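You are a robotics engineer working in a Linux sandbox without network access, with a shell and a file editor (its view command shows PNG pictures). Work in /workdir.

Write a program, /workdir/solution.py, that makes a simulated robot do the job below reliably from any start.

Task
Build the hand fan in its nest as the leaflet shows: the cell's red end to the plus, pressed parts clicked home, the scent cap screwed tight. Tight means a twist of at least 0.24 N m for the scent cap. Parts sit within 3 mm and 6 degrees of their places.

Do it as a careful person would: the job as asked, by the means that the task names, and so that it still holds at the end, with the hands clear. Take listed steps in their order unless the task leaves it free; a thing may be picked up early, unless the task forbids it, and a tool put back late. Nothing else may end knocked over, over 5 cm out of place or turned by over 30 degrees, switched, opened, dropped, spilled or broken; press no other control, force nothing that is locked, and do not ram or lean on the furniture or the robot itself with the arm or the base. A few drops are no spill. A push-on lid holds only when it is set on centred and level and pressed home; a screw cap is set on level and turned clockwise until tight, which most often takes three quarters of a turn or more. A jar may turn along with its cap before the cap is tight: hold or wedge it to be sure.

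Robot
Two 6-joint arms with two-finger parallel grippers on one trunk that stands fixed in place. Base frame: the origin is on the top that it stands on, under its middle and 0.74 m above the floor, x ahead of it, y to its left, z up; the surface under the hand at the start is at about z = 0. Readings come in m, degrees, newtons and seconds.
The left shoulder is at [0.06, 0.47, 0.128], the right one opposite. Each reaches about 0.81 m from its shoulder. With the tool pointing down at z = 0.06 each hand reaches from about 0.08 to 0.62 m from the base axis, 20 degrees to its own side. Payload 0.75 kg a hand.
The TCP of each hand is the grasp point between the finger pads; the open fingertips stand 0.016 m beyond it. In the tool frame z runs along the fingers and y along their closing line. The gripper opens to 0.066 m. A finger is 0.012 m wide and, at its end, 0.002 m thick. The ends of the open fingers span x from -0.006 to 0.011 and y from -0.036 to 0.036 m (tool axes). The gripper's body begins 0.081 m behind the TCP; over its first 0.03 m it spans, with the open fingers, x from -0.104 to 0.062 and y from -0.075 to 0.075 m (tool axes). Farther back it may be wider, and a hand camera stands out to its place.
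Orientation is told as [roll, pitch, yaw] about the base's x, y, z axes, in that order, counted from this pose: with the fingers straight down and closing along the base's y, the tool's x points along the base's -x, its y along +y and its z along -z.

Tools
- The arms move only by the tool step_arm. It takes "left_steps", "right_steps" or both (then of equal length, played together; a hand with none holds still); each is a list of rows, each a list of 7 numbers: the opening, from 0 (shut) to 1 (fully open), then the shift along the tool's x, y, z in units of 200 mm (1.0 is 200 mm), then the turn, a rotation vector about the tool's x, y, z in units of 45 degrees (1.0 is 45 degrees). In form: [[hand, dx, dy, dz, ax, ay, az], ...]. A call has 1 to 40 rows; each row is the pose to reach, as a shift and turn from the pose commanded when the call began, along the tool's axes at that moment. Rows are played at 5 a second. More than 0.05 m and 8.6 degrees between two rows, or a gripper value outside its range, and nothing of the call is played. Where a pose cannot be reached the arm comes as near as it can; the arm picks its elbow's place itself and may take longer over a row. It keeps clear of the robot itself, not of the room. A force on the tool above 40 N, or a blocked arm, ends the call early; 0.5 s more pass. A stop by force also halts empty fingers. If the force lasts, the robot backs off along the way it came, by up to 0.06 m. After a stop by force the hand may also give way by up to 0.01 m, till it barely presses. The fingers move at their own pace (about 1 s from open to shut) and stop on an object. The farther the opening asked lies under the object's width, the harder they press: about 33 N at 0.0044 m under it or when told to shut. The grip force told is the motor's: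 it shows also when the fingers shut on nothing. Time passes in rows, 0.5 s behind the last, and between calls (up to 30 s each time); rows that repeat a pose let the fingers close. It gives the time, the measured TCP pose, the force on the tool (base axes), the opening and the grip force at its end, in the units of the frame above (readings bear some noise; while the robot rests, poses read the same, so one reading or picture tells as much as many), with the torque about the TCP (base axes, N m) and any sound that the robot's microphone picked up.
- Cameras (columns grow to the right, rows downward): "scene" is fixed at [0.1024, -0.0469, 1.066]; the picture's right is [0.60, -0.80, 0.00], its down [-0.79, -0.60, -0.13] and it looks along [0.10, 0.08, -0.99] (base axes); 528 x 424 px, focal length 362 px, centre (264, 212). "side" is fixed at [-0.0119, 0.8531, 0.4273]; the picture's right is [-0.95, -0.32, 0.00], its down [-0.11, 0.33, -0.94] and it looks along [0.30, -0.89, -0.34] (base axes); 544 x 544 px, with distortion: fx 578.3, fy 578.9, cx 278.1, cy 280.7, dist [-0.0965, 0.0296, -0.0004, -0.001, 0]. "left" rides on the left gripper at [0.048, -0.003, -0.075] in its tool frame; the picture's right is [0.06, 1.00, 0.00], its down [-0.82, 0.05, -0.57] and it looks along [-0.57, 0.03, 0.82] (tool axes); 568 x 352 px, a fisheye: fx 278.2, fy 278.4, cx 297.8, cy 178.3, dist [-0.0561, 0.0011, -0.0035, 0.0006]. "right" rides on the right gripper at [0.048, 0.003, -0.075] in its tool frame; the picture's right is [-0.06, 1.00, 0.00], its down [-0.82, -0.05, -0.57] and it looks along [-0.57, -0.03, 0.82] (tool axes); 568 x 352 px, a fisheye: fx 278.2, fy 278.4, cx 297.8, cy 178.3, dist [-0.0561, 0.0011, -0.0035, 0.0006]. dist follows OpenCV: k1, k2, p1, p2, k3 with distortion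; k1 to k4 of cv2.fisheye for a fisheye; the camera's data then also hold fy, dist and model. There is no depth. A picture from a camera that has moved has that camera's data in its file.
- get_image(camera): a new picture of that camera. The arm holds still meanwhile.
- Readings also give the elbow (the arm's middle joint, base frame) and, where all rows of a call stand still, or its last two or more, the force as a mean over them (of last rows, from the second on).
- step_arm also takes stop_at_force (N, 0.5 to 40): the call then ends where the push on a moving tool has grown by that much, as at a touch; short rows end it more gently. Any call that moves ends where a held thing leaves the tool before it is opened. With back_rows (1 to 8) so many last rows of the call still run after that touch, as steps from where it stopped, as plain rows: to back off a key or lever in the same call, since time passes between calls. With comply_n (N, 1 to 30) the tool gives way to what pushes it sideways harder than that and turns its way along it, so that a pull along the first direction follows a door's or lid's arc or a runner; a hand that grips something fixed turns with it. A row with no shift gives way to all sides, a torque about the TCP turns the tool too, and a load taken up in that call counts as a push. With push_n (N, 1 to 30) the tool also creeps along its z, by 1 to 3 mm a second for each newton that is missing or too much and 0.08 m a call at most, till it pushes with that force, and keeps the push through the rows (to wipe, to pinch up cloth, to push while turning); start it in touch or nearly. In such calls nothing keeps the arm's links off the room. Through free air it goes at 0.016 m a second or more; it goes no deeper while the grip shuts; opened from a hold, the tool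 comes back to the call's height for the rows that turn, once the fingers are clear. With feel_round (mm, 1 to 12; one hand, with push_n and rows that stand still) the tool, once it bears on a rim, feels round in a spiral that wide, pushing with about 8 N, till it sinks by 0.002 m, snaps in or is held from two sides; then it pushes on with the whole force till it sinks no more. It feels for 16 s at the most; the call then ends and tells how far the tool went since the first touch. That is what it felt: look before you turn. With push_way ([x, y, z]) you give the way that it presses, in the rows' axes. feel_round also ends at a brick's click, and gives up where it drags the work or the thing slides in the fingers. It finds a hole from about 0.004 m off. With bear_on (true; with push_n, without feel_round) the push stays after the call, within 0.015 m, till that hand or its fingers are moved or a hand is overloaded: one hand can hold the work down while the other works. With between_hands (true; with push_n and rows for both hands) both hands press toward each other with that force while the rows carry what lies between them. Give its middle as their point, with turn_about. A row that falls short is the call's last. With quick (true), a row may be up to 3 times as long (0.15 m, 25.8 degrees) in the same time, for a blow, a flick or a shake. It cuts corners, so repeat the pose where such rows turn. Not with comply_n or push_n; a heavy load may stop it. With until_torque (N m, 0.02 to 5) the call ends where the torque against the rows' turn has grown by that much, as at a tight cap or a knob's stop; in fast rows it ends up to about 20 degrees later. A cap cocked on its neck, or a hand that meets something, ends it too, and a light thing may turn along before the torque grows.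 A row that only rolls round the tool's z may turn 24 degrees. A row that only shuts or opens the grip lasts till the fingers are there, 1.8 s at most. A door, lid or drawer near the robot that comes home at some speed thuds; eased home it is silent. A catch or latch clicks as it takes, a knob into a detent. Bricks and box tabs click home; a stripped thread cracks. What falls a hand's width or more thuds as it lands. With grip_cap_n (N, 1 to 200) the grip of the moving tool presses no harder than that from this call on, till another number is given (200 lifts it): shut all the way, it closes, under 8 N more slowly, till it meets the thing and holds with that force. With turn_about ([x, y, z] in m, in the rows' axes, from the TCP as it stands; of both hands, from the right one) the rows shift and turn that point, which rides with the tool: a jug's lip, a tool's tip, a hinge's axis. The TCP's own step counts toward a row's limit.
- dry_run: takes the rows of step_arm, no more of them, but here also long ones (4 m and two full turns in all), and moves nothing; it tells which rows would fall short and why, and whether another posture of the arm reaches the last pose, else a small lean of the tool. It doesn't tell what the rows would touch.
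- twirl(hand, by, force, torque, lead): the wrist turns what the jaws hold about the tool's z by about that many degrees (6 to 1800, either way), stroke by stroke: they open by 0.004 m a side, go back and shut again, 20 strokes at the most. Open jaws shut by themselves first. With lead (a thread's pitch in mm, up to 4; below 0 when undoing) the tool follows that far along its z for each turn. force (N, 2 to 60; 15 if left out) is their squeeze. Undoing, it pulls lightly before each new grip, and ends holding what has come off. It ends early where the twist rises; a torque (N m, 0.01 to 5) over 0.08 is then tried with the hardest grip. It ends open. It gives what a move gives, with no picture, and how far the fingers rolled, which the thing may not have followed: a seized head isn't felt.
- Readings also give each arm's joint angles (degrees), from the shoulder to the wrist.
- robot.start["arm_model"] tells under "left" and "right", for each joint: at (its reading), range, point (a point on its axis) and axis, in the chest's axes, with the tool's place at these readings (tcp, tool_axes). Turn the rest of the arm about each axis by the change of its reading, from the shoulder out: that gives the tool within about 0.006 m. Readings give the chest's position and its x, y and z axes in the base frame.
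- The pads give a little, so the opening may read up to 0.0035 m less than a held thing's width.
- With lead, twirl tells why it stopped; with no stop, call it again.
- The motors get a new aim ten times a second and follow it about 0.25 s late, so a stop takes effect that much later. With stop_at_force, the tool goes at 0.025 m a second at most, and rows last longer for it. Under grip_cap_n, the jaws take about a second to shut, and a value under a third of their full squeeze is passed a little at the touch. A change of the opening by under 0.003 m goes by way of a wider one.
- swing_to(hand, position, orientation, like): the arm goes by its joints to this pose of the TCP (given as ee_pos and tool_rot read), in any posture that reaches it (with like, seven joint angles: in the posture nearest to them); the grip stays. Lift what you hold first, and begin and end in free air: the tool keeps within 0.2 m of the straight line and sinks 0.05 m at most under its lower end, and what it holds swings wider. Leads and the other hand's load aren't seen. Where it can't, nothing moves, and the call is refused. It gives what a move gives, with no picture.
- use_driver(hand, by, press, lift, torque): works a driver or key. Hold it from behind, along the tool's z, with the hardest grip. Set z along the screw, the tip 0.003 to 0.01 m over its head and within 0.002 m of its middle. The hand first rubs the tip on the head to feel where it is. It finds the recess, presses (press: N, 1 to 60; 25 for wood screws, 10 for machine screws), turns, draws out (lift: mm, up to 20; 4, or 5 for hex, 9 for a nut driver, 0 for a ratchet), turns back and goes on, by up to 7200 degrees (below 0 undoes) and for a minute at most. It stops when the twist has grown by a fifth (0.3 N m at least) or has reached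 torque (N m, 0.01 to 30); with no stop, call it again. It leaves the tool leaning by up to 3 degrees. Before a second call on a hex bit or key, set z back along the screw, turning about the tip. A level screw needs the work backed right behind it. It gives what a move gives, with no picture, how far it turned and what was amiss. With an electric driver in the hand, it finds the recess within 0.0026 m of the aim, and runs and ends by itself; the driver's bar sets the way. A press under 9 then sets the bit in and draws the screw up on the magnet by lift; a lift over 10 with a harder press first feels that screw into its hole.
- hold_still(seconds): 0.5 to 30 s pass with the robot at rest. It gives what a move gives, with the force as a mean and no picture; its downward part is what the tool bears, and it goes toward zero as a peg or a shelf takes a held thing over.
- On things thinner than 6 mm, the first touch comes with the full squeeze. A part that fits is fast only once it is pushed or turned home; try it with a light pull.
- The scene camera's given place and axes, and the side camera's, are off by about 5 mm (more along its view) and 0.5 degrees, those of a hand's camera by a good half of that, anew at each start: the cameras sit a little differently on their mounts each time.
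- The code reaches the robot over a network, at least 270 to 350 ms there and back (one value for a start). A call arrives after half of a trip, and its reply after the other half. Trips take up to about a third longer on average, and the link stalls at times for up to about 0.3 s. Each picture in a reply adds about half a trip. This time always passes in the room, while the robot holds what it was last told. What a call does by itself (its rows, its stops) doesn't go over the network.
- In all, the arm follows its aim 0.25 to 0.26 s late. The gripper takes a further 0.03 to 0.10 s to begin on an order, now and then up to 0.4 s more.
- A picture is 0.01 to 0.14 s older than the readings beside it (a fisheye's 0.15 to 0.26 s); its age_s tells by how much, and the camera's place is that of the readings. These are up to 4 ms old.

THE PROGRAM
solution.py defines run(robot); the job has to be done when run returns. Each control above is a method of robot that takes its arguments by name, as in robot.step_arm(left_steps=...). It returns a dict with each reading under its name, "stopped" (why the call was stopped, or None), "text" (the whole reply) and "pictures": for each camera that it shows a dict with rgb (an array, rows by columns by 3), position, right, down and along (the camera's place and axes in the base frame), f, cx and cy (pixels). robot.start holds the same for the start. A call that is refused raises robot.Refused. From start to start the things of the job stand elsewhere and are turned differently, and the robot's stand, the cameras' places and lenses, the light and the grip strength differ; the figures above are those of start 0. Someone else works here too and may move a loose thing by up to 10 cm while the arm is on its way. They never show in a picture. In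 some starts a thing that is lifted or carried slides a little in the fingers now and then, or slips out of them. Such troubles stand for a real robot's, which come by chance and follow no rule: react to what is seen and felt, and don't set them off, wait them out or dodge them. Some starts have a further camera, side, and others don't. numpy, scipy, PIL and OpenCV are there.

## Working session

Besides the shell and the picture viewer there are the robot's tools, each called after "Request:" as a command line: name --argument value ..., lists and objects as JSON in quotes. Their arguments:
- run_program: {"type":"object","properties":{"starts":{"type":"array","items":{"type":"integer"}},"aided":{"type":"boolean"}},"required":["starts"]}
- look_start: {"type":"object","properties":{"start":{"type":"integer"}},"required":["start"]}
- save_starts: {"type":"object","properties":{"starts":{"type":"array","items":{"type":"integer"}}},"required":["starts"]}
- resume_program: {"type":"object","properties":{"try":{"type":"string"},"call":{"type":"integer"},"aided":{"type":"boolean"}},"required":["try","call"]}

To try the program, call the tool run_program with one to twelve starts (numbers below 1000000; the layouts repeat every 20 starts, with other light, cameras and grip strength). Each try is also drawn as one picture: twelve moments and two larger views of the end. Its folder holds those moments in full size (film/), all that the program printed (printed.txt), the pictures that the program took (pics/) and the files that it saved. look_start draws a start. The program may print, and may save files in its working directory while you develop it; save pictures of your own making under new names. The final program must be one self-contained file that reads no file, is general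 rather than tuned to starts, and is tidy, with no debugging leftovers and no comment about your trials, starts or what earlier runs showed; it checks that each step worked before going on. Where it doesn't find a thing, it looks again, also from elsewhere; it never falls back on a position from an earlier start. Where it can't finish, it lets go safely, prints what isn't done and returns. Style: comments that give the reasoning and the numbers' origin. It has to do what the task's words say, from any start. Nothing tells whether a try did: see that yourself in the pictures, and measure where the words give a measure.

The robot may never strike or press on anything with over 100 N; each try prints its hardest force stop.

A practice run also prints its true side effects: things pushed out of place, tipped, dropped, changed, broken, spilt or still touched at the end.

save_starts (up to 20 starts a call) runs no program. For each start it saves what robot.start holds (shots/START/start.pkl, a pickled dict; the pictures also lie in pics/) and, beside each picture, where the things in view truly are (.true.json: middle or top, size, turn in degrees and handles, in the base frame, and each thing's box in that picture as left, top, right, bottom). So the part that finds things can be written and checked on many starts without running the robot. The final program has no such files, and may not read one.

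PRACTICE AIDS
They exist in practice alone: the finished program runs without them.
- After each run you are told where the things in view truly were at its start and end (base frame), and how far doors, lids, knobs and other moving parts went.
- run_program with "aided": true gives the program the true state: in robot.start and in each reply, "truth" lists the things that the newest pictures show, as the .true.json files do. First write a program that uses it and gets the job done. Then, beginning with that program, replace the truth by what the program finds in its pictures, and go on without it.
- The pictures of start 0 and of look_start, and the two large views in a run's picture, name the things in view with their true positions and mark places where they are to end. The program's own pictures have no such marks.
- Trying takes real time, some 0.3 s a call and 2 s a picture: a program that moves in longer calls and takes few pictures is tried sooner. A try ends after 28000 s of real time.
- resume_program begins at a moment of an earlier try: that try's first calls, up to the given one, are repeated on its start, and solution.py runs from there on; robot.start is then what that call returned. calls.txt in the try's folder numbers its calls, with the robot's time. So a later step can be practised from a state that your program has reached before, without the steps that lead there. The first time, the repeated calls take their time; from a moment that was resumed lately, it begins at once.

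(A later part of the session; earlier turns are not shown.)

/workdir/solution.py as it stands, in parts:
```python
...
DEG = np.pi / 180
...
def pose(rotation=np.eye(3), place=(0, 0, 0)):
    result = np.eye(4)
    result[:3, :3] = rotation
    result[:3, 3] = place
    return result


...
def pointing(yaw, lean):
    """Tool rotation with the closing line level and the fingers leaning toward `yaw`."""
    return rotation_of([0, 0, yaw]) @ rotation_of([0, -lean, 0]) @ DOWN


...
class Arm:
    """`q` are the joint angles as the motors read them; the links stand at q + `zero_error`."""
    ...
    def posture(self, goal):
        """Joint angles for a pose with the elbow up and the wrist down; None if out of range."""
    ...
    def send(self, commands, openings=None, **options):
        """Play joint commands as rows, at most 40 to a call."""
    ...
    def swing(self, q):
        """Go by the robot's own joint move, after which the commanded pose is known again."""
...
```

```bash
cd /workdir; head -60 runs/008_start9/printed.txt
```

```text
0.8796296296296297 [ 48.4    4.35 -80.88 -26.7  -28.59  89.83]
{'stopped': None, 'text': "right hand would fall short: row 2, 3 (row 2: the arm would meet the robot's body; short by 0.132 m and 0.0 degrees; no clear posture reaches the last pose from here)", 'right hand would fall short': "row 2, 3 (row 2: the arm would meet the robot's body; short by 0.132 m and 0.0 degrees; no clear posture reaches the last pose from here)", 'truth': [{'name': 'front shell', 'centre': [0.147, 0.288, 0.017], 'size': [0.07, 0.175, 0.034], 'yaw': -159.0, 'tilt': 0, 'foot_top_z': [0.0, 0.034]}, {'name': 'power key', 'centre': [0.172, 0.159, 0.006], 'size': [0.015, 0.015, 0.013], 'yaw': 163.0, 'tilt': 0, 'foot_top_z': [0.0, 0.013]}, {'name': 'speed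 board', 'centre': [0.425, 0.206, 0.014], 'size': [0.03, 0.028, 0.027], 'yaw': 32.0, 'tilt': 0, 'foot_top_z': [0.0, 0.027]}, {'name': 'scent pad', 'centre': [0.128, -0.226, 0.005], 'size': [0.017, 0.017, 0.01], 'yaw': 64.0, 'tilt': 0, 'foot_top_z': [0.0, 0.01]}, {'name': 'motor', 'centre': [0.331, 0.216, 0.014], 'size': [0.024, 0.024, 0.027], 'yaw': -30.0, 'tilt': 0, 'foot_top_z': [0.0, 0.027]}, {'name': 'five-blade impeller', 'centre': [0.189, 0.045, 0.008], 'size': [0.057, 0.057, 0.016], 'yaw': -148.0, 'tilt': 0, 'foot_top_z': [0.0, 0.016]}, {'name': 'short cell', 'centre': [0.24, -0.129, 0.009], 'size': [0.018, 0.05, 0.018], 'yaw': 74.0, 'tilt': 0, 'foot_top_z': [0.0, 0.018]}, {'name': 'handle cover', 'centre': [0.33, -0.175, 0.01], 'size': [0.042, 0.102, 0.019], 'yaw': -93.0, 'tilt': 0, 'foot_top_z': [0.0, 0.019]}, {'name': 'speed wheel', 'centre': [0.132, -0.057, 0.006], 'size': [0.018, 0.018, 0.011], 'yaw': 111.0, 'tilt': 0, 'foot_top_z': [0.0, 0.011]}, {'name': 'back grille', 'centre': [0.312, -0.291, 0.015], 'size': [0.07, 0.07, 0.029], 'yaw': 87.0, 'tilt': 0, 'foot_top_z': [0.0, 0.029]}, {'name': 'scent cap', 'centre': [0.169, -0.358, 0.007], 'size': [0.03, 0.03, 0.013], 'yaw': -110.0, 'tilt': 0, 'foot_top_z': [0.0, 0.013]}, {'name': 'short cell rest', 'centre': [0.22, -0.175, 0.004], 'size': [0.042, 0.04, 0.008], 'yaw': 0.0, 'tilt': 0, 'foot_top_z': [0.0, 0.008]}, {'name': 'three-blade propeller', 'centre': [0.284, -0.469, 0.01], 'size': [0.109, 0.104, 0.02], 'yaw': -70.0, 'tilt': 0, 'foot_top_z': [0.0, 0.02]}, {'name': 'speed knob', 'centre': [0.18, -0.5, 0.007], 'size': [0.022, 0.022, 0.014], 'yaw': -90.0, 'tilt': 0, 'foot_top_z': [0.0, 0.014]}, {'name': 'battery lid', 'centre': [0.175, -0.585, 0.009], 'size': [0.08, 0.059, 0.019], 'yaw': -88.0, 'tilt': 0, 'foot_top_z':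 [0.0, 0.019]}, {'name': 'hand fan leaflet', 'centre': [0.489, -0.06, 0.133], 'size': [0.42, 0.193, 0.265], 'yaw': -90.0, 'tilt': 0, 'foot_top_z': [0.0, 0.265]}], 'pictures': {}}
q [ 51.77 -16.8  135.99   0.46  60.76  11.6 ] miss [ 0.29 -1.15 -0.4 ] [ 0.04 -0.01  0.04 -0.13 -0.    0.08]
[[-0.9, -0.6, -1.1], [-0.9, -0.5, -0.7], [-1.0, 1.7, 0.6], [0.5, 0.3, -0.1], [-0.8, -0.3, -0.4], [0.6, 0.5, 0.1]]
[[1.1, 0.5, 0.6], [0.1, 1.0, 0.2], [0.3, -0.3, -0.6], [-0.0, -1.0, -0.9], [-1.7, 0.7, -0.4], [0.2, -0.1, -0.0]]
[[0.6, -0.6, 0.4], [-1.3, 1.4, 0.2], [-0.7, -0.1, -0.4], [0.2, 0.7, 0.2], [0.7, -0.7, 0.6], [0.1, -1.1, -0.3]]
[[1.4, 1.0, 0.9], [-0.3, 0.6, 0.6], [-0.7, 0.6, 0.5], [-1.0, -0.2, -0.1], [0.9, 0.4, 0.6], [-1.3, 0.2, 0.1]]
down 17 [0.28 0.18 0.8 ] [1.27 0.38 2.91]
down 14 [ 0.06 -0.34  0.61] [1.22 0.26 3.09]
down 11 [ 1.35 -0.7  -0.1 ] [0.6  0.9  2.84]
down 8 [ 0.66 -0.38 -0.31] [-0.17  1.79  3.29]
down 5 [-0.22 -0.06 -0.49] [0.34 0.92 3.03]
down 2 [-0.1   0.3  -1.01] [0.21 1.4  3.06]
down -1 [-0.64  0.76 -1.29] [ 0.38 -0.52 10.13]
down -4 [-0.62  0.73 -4.29] [-2.23 -3.41 26.08]
0 [-0.62  0.73  0.01] [ 1.06 -0.59  6.49] [-0.14  0.02 -0.03] [ 0.1   0.04 -0.18  0.46  0.05 -0.16]
4 [-0.62  0.73  0.01] [ 1.9  -0.84  7.  ] [-0.12 -0.03  0.06] [0.31 0.31 0.07 0.49 0.05 0.23]
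8 [-0.58  0.74  0.  ] [ 2.68 -2.8  13.29] [ 0.03 -0.03  0.1 ] [ 0.54  0.51  0.39  0.49 -0.05  0.36]
12 [-0.6   0.71  0.01] [ 5.24 -0.57 18.67] [-0.2   0.21  0.1 ] [0.75 0.84 0.59 0.52 0.05 0.25]
16 [-0.62  0.73  0.01] [ 6.02 -1.1  23.92] [-0.19  0.21  0.01] [ 0.88  1.09  0.86  0.69  0.03 -0.05]
20 [-0.64  0.81  0.01] [ 6.46 -1.69 30.84] [-0.3   0.22 -0.05] [ 1.    1.43  1.03  0.89  0.13 -0.38]
25 [-0.53  0.75  0.01] [ 4.76 -4.04 32.56] [-0.14 -0.02 -0.09] [ 1.11  1.7   1.42  1.07  0.03 -0.29]
stopped in row 3 (right hand): the force on the tool passed its limit at 40 N (the readings are from after the stop); the commanded pose is now the measured one
q [51.71 37.27 60.58 -0.   82.09  1.77] miss [ 1.13 -0.51 -3.99] [-0.16  0.26  0.1  -0.04 -0.04 -0.09]
[[-3.6, -2.5, -7.1], [-0.7, -1.7, -3.0], [0.4, -2.9, -1.2], [1.9, -0.7, -0.7], [0.9, -1.8, -0.7], [-0.4, -0.4, -1.3]]
[[-0.3, -0.4, -0.4], [0.7, 1.2, -0.3], [-0.9, 1.5, -0.3], [-0.4, -0.4, -0.7], [0.5, -2.1, -1.3], [-0.5, -0.9, -1.3]]
[[-0.1, -1.5, -0.8], [-1.5, -0.7, -1.1], [-0.6, -1.5, -0.6], [-0.0, 0.1, -0.7], [0.2, 1.7, -1.1], [0.6, 0.3, -0.3]]
[[-0.7, -0.9, -0.6], [-1.2, -0.7, -0.1], [0.6, -0.2, -0.1], [0.5, 0.4, -0.2], [-0.6, -0.0, -0.2], [-0.9, -0.3, 0.2]]
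down 17 [-0.99 -0.3  -1.76] [1.7  2.26 3.79]
down 14 [ 2.21 -0.26 -0.8 ] [-1.79 -2.56  3.96]
down 11 [ 2.63 -2.52 -2.77] [-2.19 -1.45  3.97]
down 8 [ 1.66 -2.51 -5.37] [-6.53 -5.42  6.08]
0 [ 2.01 -0.86 -0.1 ] [-8.34 -7.08  2.21] [ 0.2  -0.39  0.14] [-0.97 -0.03  0.27 -0.04 -0.36  0.2 ]
4 [ 1.67 -1.1   0.21] [-3.45 -0.32  7.03] [ 0.48 -0.92  0.13] [-1.23  0.63  0.46  0.08 -0.05  0.21]
8 [ 1.88 -1.91  0.91] [-6.54 -1.97 10.89] [ 0.74 -1.4   0.19] [-1.52  1.08  0.96  0.08 -0.04  0.41]
12 [ 2.16 -2.33  2.32] [-8.32 -3.21 15.21] [ 1.13 -1.91  0.39] [-1.87  1.64  1.12  0.09  0.3   0.66]
16 [ 3.21 -2.26  3.7 ] [-6.19  0.82 17.63] [ 1.03 -2.11  0.52] [-2.3   2.05  1.54  0.09  0.12  0.83]
20 [ 4.31 -2.66  5.8 ] [-7.83  1.06 19.83] [ 1.28 -2.6   0.55] [-2.85  2.59  1.6   0.09  0.49  0.98]
25 [ 6.21 -3.07  7.99] [-10.01   0.52  23.92] [ 1.35 -2.94  0.65] [-3.47  3.21  1.85 -0.23  0.63  1.16]
30 [ 6.57 -2.3   9.08] [-11.65   0.65  28.34] [ 1.6  -3.28  0.88] [-4.15  3.98  2.04 -0.34  0.75  1.41]
20 [ 6.37 -2.06  9.47] [-13.48   0.15  19.28] [ 0.87 -2.43  1.01] [-4.84  2.37  1.25 -0.35  0.65  1.63]
10 [ 0.49  3.88 10.55] [-11.43   2.4    7.81] [ 0.13 -1.68  0.95] [-4.61  0.68  0.47 -0.38  0.32  1.77]
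0 [-2.7   4.47  6.65] [-9.44  1.38  1.33] [-0.02 -0.83  0.82] [-4.1  -0.88  0.48 -0.29 -0.51  1.65]
q [56.12 48.24 41.71 -1.49 78.28  6.25] miss [-0.87  1.36 -1.76] [-0.14  0.39  0.6   0.12 -0.39  0.11]
[[-1.5, -0.3, -1.7], [-1.9, 0.8, 1.3], [-0.2, 0.2, -1.8], [-2.5, -0.3, -2.3], [-1.0, -0.8, -1.4], [-1.8, -0.1, -1.7]]
[[-1.7, 0.3, -1.4], [-2.2, 0.8, -1.6], [-0.2, 1.4, 2.5], [-0.7, 1.3, 1.9], [-1.7, -0.5, -0.4], [-1.3, -0.7, -0.8]]
[[-1.4, -0.9, -0.4], [-2.4, 0.6, -0.2], [-2.8, 1.0, -0.4], [-1.3, 0.6, -0.6], [-1.1, 0.6, -0.8], [-1.0, 0.5, -1.0]]
[[-0.3, 0.2, 1.8], [-1.7, 1.1, -0.3], [-0.3, 0.7, -0.6], [0.2, -0.3, 0.4], [0.3, 0.3, 0.6], [0.1, -0.1, -0.1]]
down 17 [ 0.34 -0.77  1.04] [2.19 2.74 2.72]
down 14 [-0.35  0.36  1.74] [2.21 2.75 2.79]
down 11 [0.14 0.04 0.84] [1.79 1.39 3.14]
down 8 [ 0.44 -0.06  1.44] [1.43 1.43 2.92]
down 5 [ 0.55 -0.14  1.64] [1.83 1.25 2.65]
down 2 [ 0.35 -0.13 -0.86] [2.6  2.95 6.32]
down -1 [ 0.43 -0.05 -3.86] [ 3.59  4.85 10.18]
0 [ 0.37 -0.11  0.  ] [-5.31 -9.29  2.56] [ 0.04 -0.17  0.11] [-0.06 -0.15  0.7   0.45 -0.54  0.28]
4 [ 0.49 -0.03  0.  ] [ 3.83  4.8  10.93] [-0.22  0.06  0.13] [-0.16  0.59  1.03  0.65 -0.35  0.01]
8 [ 0.48 -0.1   0.  ] [ 1.94  2.55 14.74] [-0.14  0.09 -0.03] [-0.11  1.3   1.4   0.42 -0.14 -0.05]
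12 [ 0.58 -0.1   0.1 ] [ 2.13  3.44 20.08] [-0.13  0.15 -0.04] [-0.08  2.01  1.77  0.21  0.03 -0.11]
16 [ 0.58 -0.1   0.  ] [-2.8  -3.88 23.15] [ 0.06  0.06 -0.07] [-0.04  2.71  2.2   0.02  0.15 -0.17]
```

```bash
cd /workdir; cat > dev/exp.py <<'E'
def run(robot):
    import pickle
    np.set_printoptions(suppress=True,linewidth=170,precision=2)
    L,R=Arm(robot,'left'),Arm(robot,'right');log={}
    L.swing(L.posture(pose(pointing(0,0),[260,420,220])))
    a=R;q0=a.posture(pose(pointing(40*DEG,5*DEG),[330,-30,110]));a.swing(q0)
    s=np.array([1,1,1,1,-1,1])*DEG
    def rec(k): log.setdefault(k,[]).append((a.command.copy(),a.q.copy()))
    for i in range(8):
        a.send([q0-2*s]*3+[q0]);rec('same')
    for d in np.arange(0,1.2,0.04):
        a.send([q0-2*s]*3+[q0+d*s]);rec('runup')
    a.send([q0-2*s]*3)
    for d in np.arange(-.5,1.5,0.05):
        a.send([q0+d*s]);rec('creep')
    for amp in (0.3,0.6):
      for d in np.arange(0,1.2,0.08):
        a.send([q0+d*s+k*amp*np.array([1,2,1.5,1,1,1])*s for k in (2,2,-1.6,-1.6,1.2,1.2,-.9,-.9,.6,.6,-.3,-.3,0)]);rec('ring%s'%amp)
    for j in range(6):
        a.send([q0-2*s]*3+[q0]);rec('one%d'%j)
        for d in np.arange(.1,1.25,0.1):
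            a.send([q0+d*s*(np.arange(6)==j)]);rec('one%d'%j)
    pickle.dump((q0,log),open('log.pkl','wb'))
E
cat src/[1-5]*.py dev/exp.py > solution.py; python3 -c "import matplotlib; print(matplotlib.__version__)"
```

```text
Traceback (most recent call last):
  File "<string>", line 1, in <module>
    import matplotlib; print(matplotlib.__version__)
    ^^^^^^^^^^^^^^^^^
ModuleNotFoundError: No module named 'matplotlib'
```

Request:
run_program --starts '[4]' --aided true

```text
start 4: the program crashed; ended at 45 s after 27 calls; force stops 0; side effects: none; picture: runs/009_start4/film.png
truly, at the start (base frame, m): front shell middle [0.395, 0.095, 0.017], turned -75.0 degrees; power key middle [0.26, 0.136, 0.006], turned 166.0 degrees; speed board middle [0.587, 0.236, 0.014], turned 156.0 degrees; scent pad middle [0.292, -0.167, 0.005], turned 30.0 degrees; motor middle [0.479, -0.137, 0.014], turned -86.0 degrees; five-blade impeller middle [0.468, 0.277, 0.008], turned -43.0 degrees; short cell middle [0.242, -0.105, 0.009], turned 11.0 degrees; handle cover middle [0.485, -0.23, 0.01], turned 30.0 degrees; speed wheel middle [0.238, -0.347, 0.006], turned -103.0 degrees; back grille middle [0.371, -0.313, 0.015], turned -129.0 degrees; scent cap middle [0.558, -0.374, 0.007], turned 52.0 degrees; short cell rest middle [0.37, -0.175, 0.004], turned 0.0 degrees; hand fan leaflet middle [0.639, -0.06, 0.133], turned -90.0 degrees; speed knob middle [0.33, -0.5, 0.007], turned -90.0 degrees; three-blade propeller middle [0.434, -0.469, 0.01], turned -70.0 degrees
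truly, at the end (base frame, m): front shell middle [0.395, 0.095, 0.017], turned -75.0 degrees; power key middle [0.26, 0.136, 0.006], turned 166.0 degrees; speed board middle [0.587, 0.236, 0.014], turned 156.0 degrees; scent pad middle [0.292, -0.167, 0.005], turned 30.0 degrees; motor middle [0.479, -0.137, 0.014], turned -86.0 degrees; five-blade impeller middle [0.468, 0.277, 0.008], turned -43.0 degrees; short cell middle [0.242, -0.105, 0.009], turned 11.0 degrees; handle cover middle [0.485, -0.23, 0.01], turned 30.0 degrees; speed wheel middle [0.238, -0.347, 0.006], turned -103.0 degrees; back grille middle [0.371, -0.313, 0.015], turned -129.0 degrees; scent cap middle [0.558, -0.374, 0.007], turned 52.0 degrees; short cell rest middle [0.37, -0.175, 0.004], turned 0.0 degrees; hand fan leaflet middle [0.639, -0.06, 0.133], turned -90.0 degrees
Traceback (most recent call last):
  File "solution.py", line 804, in run
    a.send([q0-2*s]*3+[q0+d*s]);rec('runup')
    ~~~~~~^^^^^^^^^^^^^^^^^^^^^
  File "solution.py", line 607, in send
    reply = self.robot.step_arm(**{self.side + "_steps": rows}, **options)
Refused: row 4 steps farther than a row can; nothing moved
```

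```bash
cd /workdir; ls; ls src dev tmp runs; wc -l src/*.py; cat src/10_geo.py src/20_shape.py
```

```text
dev
pics
runs
shots
solution.py
src
start0
tmp
dev:
arm0.py
edge.py
exp.py
geo.py
lib.py

runs:
002_start0
003_start0
004_start0
005_start9
006_start9
007_start9
008_start9
009_start4

src:
10_geo.py
20_shape.py
25_parts.py
30_vision.py
40_arm.py
50_hand.py

tmp:
a.png
b.png
c.png
crop.py
fing.py
fit_shell.py
fit_shell2.py
kin.py
kin2.py
m.py
mont.py
nest.py
nest9.pkl
p1.py
p2.py
p3.py
parts0.py
rep.py
sc0.png
sc10.png
shellposes.pkl
shellviews.pkl
sw.py
v.py
   91 src/10_geo.py
  115 src/20_shape.py
  105 src/25_parts.py
  150 src/30_vision.py
  246 src/40_arm.py
   85 src/50_hand.py
  792 total
import itertools

import cv2
import numpy as np
from scipy.optimize import least_squares
from scipy.spatial.transform import Rotation

DEG = np.pi / 180
DOWN = np.diag([-1.0, 1.0, -1.0])  # the tool's axes at orientation [0, 0, 0]


# --------------------------------------------------------------------------------------
# Rigid motions. A pose is a 4 x 4 matrix, a twist is [shift, rotation vector].
# --------------------------------------------------------------------------------------

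def pose(rotation=np.eye(3), place=(0, 0, 0)):
    result = np.eye(4)
    result[:3, :3] = rotation
    result[:3, 3] = place
    return result


def inverse(t):
    return pose(t[:3, :3].T, -t[:3, :3].T @ t[:3, 3])


def rotation_of(vector):
    return cv2.Rodrigues(np.asarray(vector, float))[0]


def vector_of(rotation):
    return Rotation.from_matrix(rotation).as_rotvec()


def from_twist(twist):
    return pose(rotation_of(twist[3:]), twist[:3])


def to_twist(t):
    return np.r_[t[:3, 3], vector_of(t[:3, :3])]


def apply(t, points):
    return np.asarray(points, float) @ t[:3, :3].T + t[:3, 3]


def level(x=0.0, y=0.0, z=0.0, yaw=0.0):
    return pose(rotation_of([0, 0, yaw]), [x, y, z])


def shifted(t, x=0.0, y=0.0, z=0.0):
    return level(x, y, z) @ t


def yaw_of(t):
    return np.arctan2(t[1, 0] - t[0, 1], t[0, 0] + t[1, 1])


def tilt_of(t):
    return np.arccos(np.clip(t[2, 2], -1, 1))


def wrapped(angle):
    return (angle + np.pi) % (2 * np.pi) - np.pi


def pointing(yaw, lean):
    """Tool rotation with the closing line level and the fingers leaning toward `yaw`."""
    return rotation_of([0, 0, yaw]) @ rotation_of([0, -lean, 0]) @ DOWN


def adjoint(t):
    """Matrix that carries a small twist from the frame t into t's parent frame."""
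    rotation = t[:3, :3]
    lever = np.cross(t[:3, 3], rotation.T).T
    return np.block([[rotation, lever], [np.zeros((3, 3)), rotation]])


def spread(across, up, tilt, yaw):
    """Covariance of a pose in its own frame, from deviations in mm and degrees."""
    return np.diag(np.array([across, across, up, tilt * DEG, tilt * DEG, yaw * DEG]) ** 2)


def nearest_rotation(matrix):
    u, _, vt = np.linalg.svd(np.asarray(matrix, float))
    return u @ vt


def unit(vectors):
    return vectors / (np.linalg.norm(vectors, axis=-1, keepdims=True) + 1e-12)


# --------------------------------------------------------------------------------------
# Shapes: the edges by which a thing is measured, and the solids that hide edges and
# that the hand must keep clear of.
# --------------------------------------------------------------------------------------

class Shape:
    """Edges carry a sign: +1 where the face on their left is the brighter, 0 if unknown."""

    def __init__(self):
        self.edges = np.zeros((0, 7))  # point, direction, sign
        self.drums = []                # (frame, radius, z0, z1): outlines depend on the view
        self.solids = []               # (frame, kind, sizes)

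    def curve(self, points, sign=0):
        points = np.asarray(points, float)
        middles = (points[1:] + points[:-1]) / 2
        rows = np.c_[middles, unit(np.diff(points, axis=0)), np.full(len(middles), sign)]
        self.edges = np.vstack([self.edges, rows])
        return self

    def line(self, a, b, sign=0, step=2.0):
        count = int(np.linalg.norm(np.subtract(b, a)) / step + 1.37)
        return self.curve(np.linspace(a, b, count + 1), sign)

    def oblong(self, x0, x1, y0, y1, z, sign=0, step=2.0):
        corners = [(x0, y0, z), (x1, y0, z), (x1, y1, z), (x0, y1, z)]
        for a, b in zip(corners, corners[1:] + corners[:1]):
            self.line(a, b, sign, step)
        return self

    def ring(self, radius, z, sign=0, at=(0, 0), step=2.0, arc=(0, 360)):
        count = max(8, int(radius * (arc[1] - arc[0]) * DEG / step + 0.37))
        angles = (arc[0] + (arc[1] - arc[0]) * (np.arange(count) + 0.5) / count) * DEG
        c, s, zero = np.cos(angles), np.sin(angles), np.zeros(count)
        rows = np.c_[at[0] + radius * c, at[1] + radius * s, zero + z, -s, c, zero, zero + sign]
        self.edges = np.vstack([self.edges, rows])
        return self

    def box(self, x0, x1, y0, y1, z0, z1):
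        low, high = np.minimum((x0, y0, z0), (x1, y1, z1)), np.maximum((x0, y0, z0), (x1, y1, z1))
        self.solids.append((np.eye(4), "box", (low, high)))
        return self

    def tube(self, inner, outer, z0, z1, at=(0, 0), outline=False):
        self.solids.append((level(*at), "tube", (inner, outer, z0, z1)))
        if outline:
            self.drums.append((level(*at), outer, z0, z1))
        return self

    def add(self, other, place=np.eye(4), edges=True):
        if edges:
            e = other.edges
            moved = np.c_[apply(place, e[:, :3]), e[:, 3:6] @ place[:3, :3].T, e[:, 6]]
            self.edges = np.vstack([self.edges, moved])
            self.drums += [(place @ frame, *rest) for frame, *rest in other.drums]
        self.solids += [(place @ frame, *rest) for frame, *rest in other.solids]
        return self

    def edges_from(self, eye):
        """All edges, with the two outlines of each drum as they appear from `eye`."""
        rows = [self.edges]
        for frame, radius, z0, z1 in self.drums:
            x, y, _ = apply(inverse(frame), eye)
            half = np.arccos(min(1.0, radius / max(np.hypot(x, y), 1e-6)))
            count = int((z1 - z0) / 1.5 + 1.37)
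            heights = z0 + (z1 - z0) * (np.arange(count) + 0.5) / count
            for angle in np.arctan2(y, x) + np.array([half, -half]):
                points = np.c_[np.tile(radius * np.array([np.cos(angle), np.sin(angle)]),
                                       (count, 1)), heights]
                rows.append(np.c_[apply(frame, points), np.tile(frame[:3, 2], (count, 1)),
                                  np.zeros(count)])
        return np.vstack(rows)

    def hides(self, points, eye):
        """Which points lie behind a solid. Solids are shrunk so as not to hide their own edges."""
        hidden, skin = np.zeros(len(points), bool), 0.25
        for frame, kind, sizes in self.solids:
            back = inverse(frame)
            start = apply(back, points)
            way = apply(back, eye) - start
            way[np.abs(way) < 1e-9] = 1e-9
            if kind == "box":
                a, b = (sizes[0] + skin - start) / way, (sizes[1] - skin - start) / way
                enter, leave = np.minimum(a, b).max(1), np.maximum(a, b).min(1)
                hidden |= np.maximum(enter, 0) < np.minimum(leave, 1)
                continue
            inner, outer, z0, z1 = sizes
            a, b = (z0 + skin - start[:, 2]) / way[:, 2], (z1 - skin - start[:, 2]) / way[:, 2]
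            speed = (way[:, :2] ** 2).sum(1)
            nearest = -(start[:, :2] * way[:, :2]).sum(1) / speed
            miss = ((start[:, :2] + nearest[:, None] * way[:, :2]) ** 2).sum(1)
            chord = np.sqrt(np.maximum((outer - skin) ** 2 - miss, 0) / speed)
            enter = np.maximum.reduce([np.minimum(a, b), nearest - chord, 0 * a])
            leave = np.minimum.reduce([np.maximum(a, b), nearest + chord, 0 * a + 1])
            bore = np.sqrt(np.maximum((inner + skin * (inner > 0)) ** 2 - miss, 0) / speed)
            hidden |= (enter < leave) & ((enter < nearest - bore) | (leave > nearest + bore))
        return hidden

    def distance(self, points):
        """Distance from each point to the nearest solid; below 0 inside one."""
        least = np.full(len(points), np.inf)
        for frame, kind, sizes in self.solids:
            p = apply(inverse(frame), points)
            if kind == "box":
                out = np.maximum(sizes[0] - p, p - sizes[1])
            else:
                inner, outer, z0, z1 = sizes
                r = np.hypot(p[:, 0], p[:, 1])
                out = np.c_[np.maximum(r - outer, inner - r if inner else -np.inf),
                            np.maximum(z0 - p[:, 2], p[:, 2] - z1)]
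            least = np.minimum(least, np.linalg.norm(np.maximum(out, 0), axis=1)
                               + np.minimum(out.max(1), 0))
        return least
```

```bash
cd /workdir; cat src/25_parts.py src/30_vision.py
```

```text
# The sizes below were measured in close-ups of the parts from several sides. Each part's
# origin is on the table under it; the shell's and the nest's is the middle of the head,
# with the handle along -x.

def nest_shape():
    s = Shape().oblong(-150.8, 52.2, -52.2, 52.2, 8.6, step=4).box(-150.8, 52.2, -52.2, 52.2, 0, 8.6)
    s.ring(42.3, 17.3, step=3).ring(35.2, 17.3, step=3).tube(35.2, 42.3, 8.6, 17.3)
    s.box(-128.7, -108.4, -22, 22, 8.6, 23)
    for side in (1, -1):
        s.line((-128.7, side * 28.2, 32.2), (-108.4, side * 28.2, 32.2))
        s.box(-128.7, -108.4, side * 22, side * 28.2, 8.6, 32.2)
    for x in (-128.7, -108.4):
        s.line((x, -20, 23), (x, 20, 23))
    return s


def shell_shape():
    s = Shape().ring(35.1, 34, 1, arc=(-140, 140)).ring(31.95, 34, -1).ring(35.1, 1.4, step=3)
    s.tube(31.95, 35.1, 0, 34, outline=True).tube(0, 32, 0, 4)
    s.ring(16.65, 13, 1).ring(11.9, 13, -1).tube(12.3, 16.6, 4, 13)            # motor seat
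    s.line((-37.5, 21, 34), (-37.5, -21, 34), 1).box(-37.5, -32, -21, 21, 14, 34)  # neck
    s.line((-140, 21, 30.2), (-140, -21, 30.2), 1).line((-137.7, 18.8, 30.2), (-137.7, -18.8, 30.2), -1)
    s.box(-140, -137.7, -21, 21, 17, 30.2).box(-140, -37.5, -19, 19, 14, 16.8)
    for side in (1, -1):
        s.line((-40, side * 21.1, 30.2), (-140, side * 21.1, 30.2), side)
        s.line((-40, side * 18.8, 30.2), (-137.7, side * 18.8, 30.2), -side)
        s.line((-40, side * 21.1, 17.9), (-140, side * 21.1, 17.9), step=4)
        s.box(-140, -37.5, side * 18.8, side * 21.1, 17.9, 30.2)
        s.tube(0, 2.8, 17, 25, at=(-47, side * 11)).tube(0, 1.5, 25, 31, at=(-47, side * 11))
        for x in (-126, -90):                                                  # cell cradles
            s.oblong(x, x + 4.2, *sorted((side * 9.65, side * 12.15)), 27.1, 1)
            s.box(x, x + 4.2, side * 9.65, side * 12.15, 17, 27.1)
    s.ring(8.55, 17.9, 1, at=(-56, 0)).ring(5.05, 17.9, -1, at=(-56, 0))        # key hole
    s.oblong(-70, -66.9, -13, 13, 25.05, 1).box(-70, -66.9, -13, 13, 17, 25)    # board rib
    for x0, x1 in ((-133.8, -132), (-80.9, -78.05)):                           # contacts
        s.oblong(x0, x1, -5.1, 5.1, 29.6).box(x0, x1, -5.1, 5.1, 17, 29.6)
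    return s


def motor_shape():
    s = Shape().ring(12, 15.4, step=1.2).ring(12, 0.6).tube(0, 12, 0, 15.4, outline=True)
    return s.ring(3.6, 16.6, step=1.2).tube(0, 3.6, 15.4, 16.6).tube(0, 1.25, 16.6, 27, outline=True)


def impeller_shape():
    s = Shape().ring(11.7, 15.6, 1, step=1.5).tube(0, 11.7, 0, 15.6)
    t = np.linspace(0, 1, 9)[:, None]
    parabola = np.hstack([(1 - t) * (1 - 2 * t), 4 * t * (1 - t), t * (2 * t - 1)])
    # A blade's high edge, tip and low edge, each through three (radius, degrees, z) points.
    outline = ([(13, -1.1, 9.4), (19.4, 1.9, 9.3), (25.85, 12.5, 9.5)],
               [(25.85, 12.5, 9.5), (28.7, -15.6, 7.2), (26.15, -43.7, 2.5)],
               [(26.15, -43.7, 2.5), (19.6, -47.5, 2.5), (13, -49.6, 2.4)])
    for blade, points in itertools.product(range(5), outline):
        radius, angle, z = (parabola @ points).T
        angle = (angle + 72 * blade) * DEG
        s.curve(np.c_[radius * np.cos(angle), radius * np.sin(angle), z - 0.4], -1)
    return s


def key_shape():
    s = Shape().ring(7.5, 12.8, 1, step=1).ring(7.5, 7, step=1).tube(0, 7.5, 7, 12.8, outline=True)
    return s.ring(4.6, 0, step=1).tube(0, 4.6, 0, 7, outline=True)


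def board_shape():
    s = Shape().oblong(-13.9, 14.05, -15, 15, 2.2, step=1.5).box(-14, 14, -15, 15, 0, 2.2)
    s.oblong(-6.35, 6.35, -6.35, 6.35, 11.2, step=1.5).box(-6.35, 6.35, -6.35, 6.35, 2, 11.2)
    s.tube(0, 3.7, 11.2, 19.4, outline=True).tube(0, 2.75, 19.4, 26.5, outline=True)
    s.ring(2.75, 26.5, step=1.2).ring(3.7, 19.4, step=1.2)
    for y in (-11, 11):
        s.oblong(7.2, 10.8, y - 1.8, y + 1.8, 2.2, -1, step=1.2)
    return s.oblong(-13, -8, -13, -4, 6, 1, step=1.5).box(-13, -8, -13, -4, 2, 6)  # plug


def cell_shape():
    """The red end points along +x."""
    s = Shape().tube(0, 9, -24.6, 23.7, outline=True)
    for z in (-24.6, 15.7, 23.7):
        s.ring(9, z, step=1.2)
    return Shape().add(s, pose(rotation_of([0, 90 * DEG, 0]), [0, 0, 9]))


def cover_shape():
    s = Shape().oblong(-51, 51, -20.9, 20.9, 5.6).box(-51, 51, -20.9, 20.9, 5.6, 15.2)
    s.box(-49.3, 50.3, -18.5, 18.5, 15, 19).box(-48, 48, -18.5, 18.5, 0, 6)
    s.oblong(29.2, 37.8, -4.3, 4.3, 19, -1, step=1)
    s.line((-49.3, 18.5, 19), (-49.3, -18.5, 19), 1).line((50.3, -18.5, 19), (50.3, 18.5, 19), 1)
    for side in (1, -1):
        s.line((51, side * 20.9, 15.2), (-51, side * 20.9, 15.2), side, step=3)
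        s.line((51, side * 18.55, 19), (-51, side * 18.55, 19), side, step=3)
    return s


def grille_shape():
    s = Shape().ring(35.1, 16.1, 1).ring(30, 16.1, -1).ring(35.1, 6.1)
    s.tube(30, 35.1, 6.1, 16.1, outline=True).tube(29, 31.5, 0, 6.1)
    s.ring(15.1, 24.6, 1).tube(0, 15.1, 14, 24.6, outline=True)
    return s.ring(11.55, 29, 1).ring(9.4, 29, -1).tube(9.4, 11.55, 24.6, 29)


def disc_shape(radius, low, high, sign):
    s = Shape().ring(radius, high, sign, step=1.2).ring(radius, low, step=1.5)
    return s.tube(0, radius, 0, high, outline=True)


# --------------------------------------------------------------------------------------
# Pictures, and fitting a shape's edges to them.
# --------------------------------------------------------------------------------------

class Lens:
    """OpenCV's fisheye or radial model, as the picture's data name it."""

    def __init__(self, picture):
        self.focal = np.array([picture["f"], picture.get("fy", picture["f"])], float)
        self.centre = np.array([picture["cx"], picture["cy"]], float)
        self.fisheye = picture.get("model") == "fisheye"
        self.k = np.array(picture.get("dist", np.zeros(5)), float)

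    def project(self, points):
        x, y, z, k = points[..., 0], points[..., 1], points[..., 2], self.k
        if self.fisheye:
            r = np.hypot(x, y) + 1e-9
            angle = np.minimum(np.arctan2(r, z), 1.5)
            a2 = angle * angle
            gain = angle * (1 + a2 * (k[0] + a2 * (k[1] + a2 * (k[2] + a2 * k[3])))) / r
        else:
            z = np.maximum(z, 1.0)
            r2 = np.minimum((x * x + y * y) / (z * z), 1.5)
            gain = (1 + r2 * (k[0] + r2 * (k[1] + r2 * k[4]))) / z
        return np.stack([x * gain, y * gain], -1) * self.focal + self.centre


def sample(image, pixels, mode=cv2.INTER_LINEAR):
    """The image's values at an array of (column, row) places; 0 outside it."""
    flat = np.asarray(pixels, np.float32).reshape(-1, 2)
    padded = np.zeros((-(-max(len(flat), 1) // 1024) * 1024, 2), np.float32)
    padded[:len(flat)] = flat
    values = cv2.remap(image, padded.reshape(-1, 1024, 2), None, mode)
    return values.reshape((-1,) + image.shape[2:])[:len(flat)].reshape(
        pixels.shape[:-1] + image.shape[2:])


class Fit:
    """A pose found in a picture, its covariance, and how well the edges bear it out."""

    def __init__(self, place, covariance, support, count):
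        self.place, self.covariance, self.support, self.count = place, covariance, support, count


class View:
    """One picture. Poses handed to its methods are those of a shape in the camera's frame."""

    def __init__(self, picture, camera):
        self.lens = Lens(picture)
        self.camera = camera  # the camera's pose in the base frame
        self.rgb = np.asarray(picture["rgb"])[..., :3]
        self.image = cv2.GaussianBlur(self.rgb.astype(np.float32), (0, 0), 0.6)
        self.usable = np.zeros(self.rgb.shape[:2], np.uint8)
        self.usable[3:-3, 3:-3] = 1

    def shows(self, points):
        pixels = self.lens.project(points)
        return (sample(self.usable, pixels, cv2.INTER_NEAREST) > 0) & (points[..., 2] > 10)

    def visible_edges(self, shape, place, screens=()):
        """The shape's edges that neither it nor the (shape, pose) pairs in `screens` hide."""
        eye = inverse(place)[:3, 3]
        edges = shape.edges_from(eye)
        edges = edges[self.shows(apply(place, edges[:, :3]))]
        edges = edges[~shape.hides(edges[:, :3], eye)]
        for other, other_place in screens:
            back = inverse(other_place)
            edges = edges[~other.hides(apply(back @ place, edges[:, :3]), back[:3, 3])]
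        return edges

    def trace(self, edges, place):
        """Pixels of the edges, and unit normals that point to each edge's left face."""
        points = apply(place, edges[:, :3])
        pixels = self.lens.project(points)
        along = unit(self.lens.project(points + 0.1 * edges[:, 3:6] @ place[:3, :3].T) - pixels)
        return pixels, np.c_[along[:, 1], -along[:, 0]]

    def steps(self, pixels, normals, signs, reach):
        """Offset and height of the best colour step within `reach` px along each normal."""
        offsets = np.arange(-reach - 1, reach + 1.01, 0.5)
        line = pixels[:, None] + normals[:, None] * offsets[:, None]
        along = normals[:, None, ::-1] * (1.2, -1.2)
        profile = sum(sample(self.image, line + k * along) for k in (-1, 0, 1)) / 3
        slope = profile[:, 2:] - profile[:, :-2]
        height = np.linalg.norm(slope, axis=2) / np.sqrt(3)
        offsets, middle = offsets[2:-2], height[:, 1:-1]
        merit = np.sqrt(middle) * np.exp(-0.5 * (offsets / (0.7 * reach)) ** 2)
        merit *= (middle >= height[:, 2:]) & (middle > height[:, :-2])
        merit *= slope[:, 1:-1].sum(2) * signs[:, None] >= 0
        best, rows = merit.argmax(1), np.arange(len(pixels))
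        a, b, c = (height[rows, best + k] for k in range(3))
        peak = np.clip(0.25 * (a - c) / np.minimum(a - 2 * b + c, -1e-6), -0.25, 0.25)
        return offsets[best] + peak, np.where(merit.max(1) > 0, b, 0)

    def refine(self, shape, place, prior, covariance, screens=(), reaches=(5, 4, 3, 2, 2)):
        """Gauss-Newton fit of the edges from `place` on, held by a Gaussian prior."""
        stiffness = np.linalg.inv(covariance)
        edges = self.visible_edges(shape, place, screens)
        if len(edges) < 8:
            return Fit(prior, covariance, 0.0, len(edges))
        for reach in reaches:
            pixels, normals = self.trace(edges, place)
            offsets, heights = self.steps(pixels, normals, edges[:, 6], reach)
            found = pixels + normals * offsets[:, None]
            # Steps under 2.5 grey levels are grain; from 12 on a step counts in full.
            trust = np.clip((heights - 2.5) / 9.5, 0, 1)
            scale = max(0.4, reach / 5)
            for _ in range(3):
                points = apply(place, edges[:, :3])
                pixels = self.lens.project(points)
                error = ((found - pixels) * normals).sum(1)
                slide = np.stack([((self.lens.project(points + 0.01 * axis) - pixels)
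                                   * normals).sum(1) / 0.01 for axis in place[:3, :3].T], 1)
                jacobian = np.c_[slide, np.cross(edges[:, :3], slide)]
                # Neighbouring samples share their errors, hence twice the scale as deviation.
                weight = trust / (1 + (error / scale) ** 2) / (2 * scale) ** 2
                normal = jacobian.T @ (jacobian * weight[:, None]) + stiffness
                pull = jacobian.T @ (weight * error) - stiffness @ to_twist(inverse(prior) @ place)
                place = place @ from_twist(np.linalg.solve(normal, pull))
        support = np.mean((np.abs(error) < 0.9) & (heights > 4))
        return Fit(place, np.linalg.inv(normal), support, len(edges))

    def search(self, shape, place, reach, yaws=(0.0,), screens=(), keep=3):
        """The level shifts (within `reach` mm) and turns of `place` that meet the most edges."""
        blurred = cv2.GaussianBlur(self.image, (0, 0), 1.1)
        gradient = np.dstack([cv2.Sobel(blurred, cv2.CV_32F, 1, 0) / 8,
                              cv2.Sobel(blurred, cv2.CV_32F, 0, 1) / 8])
        pitch = 2.0 * np.linalg.norm(place[:3, 3]) / self.lens.focal[0]  # 2 px on the shape
        line = np.arange(-(reach // pitch), reach // pitch + 1) * pitch
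        shifts = np.array([(x, y, 0) for x in line for y in line])
        results = []
        for yaw in yaws:
            turned = place @ level(yaw=yaw)
            edges = self.visible_edges(shape, turned, screens)
            if len(edges) < 8:
                continue
            edges = edges[::len(edges) // 120 + 1]
            _, normals = self.trace(edges, turned)
            pixels = self.lens.project(apply(turned, edges[:, :3])
                                       + (shifts @ place[:3, :3].T)[:, None])
            slope = (sample(gradient[..., :3].copy(), pixels) * normals[:, :1]
                     + sample(gradient[..., 3:].copy(), pixels) * normals[:, 1:])
            height = np.linalg.norm(slope, axis=2) * (slope.sum(2) * edges[:, 6] >= 0)
            merit = (height / (height + 10)).mean(1).reshape(len(line), -1).astype(np.float32)
            peaks = np.flatnonzero(merit >= cv2.dilate(merit, np.ones((3, 3))))
            for index in peaks[np.argsort(-merit.flat[peaks])[:keep]]:
                results.append((merit.flat[index], place @ level(*shifts[index], yaw)))
        return [found for _, found in sorted(results, key=lambda r: -r[0])[:keep]]
```

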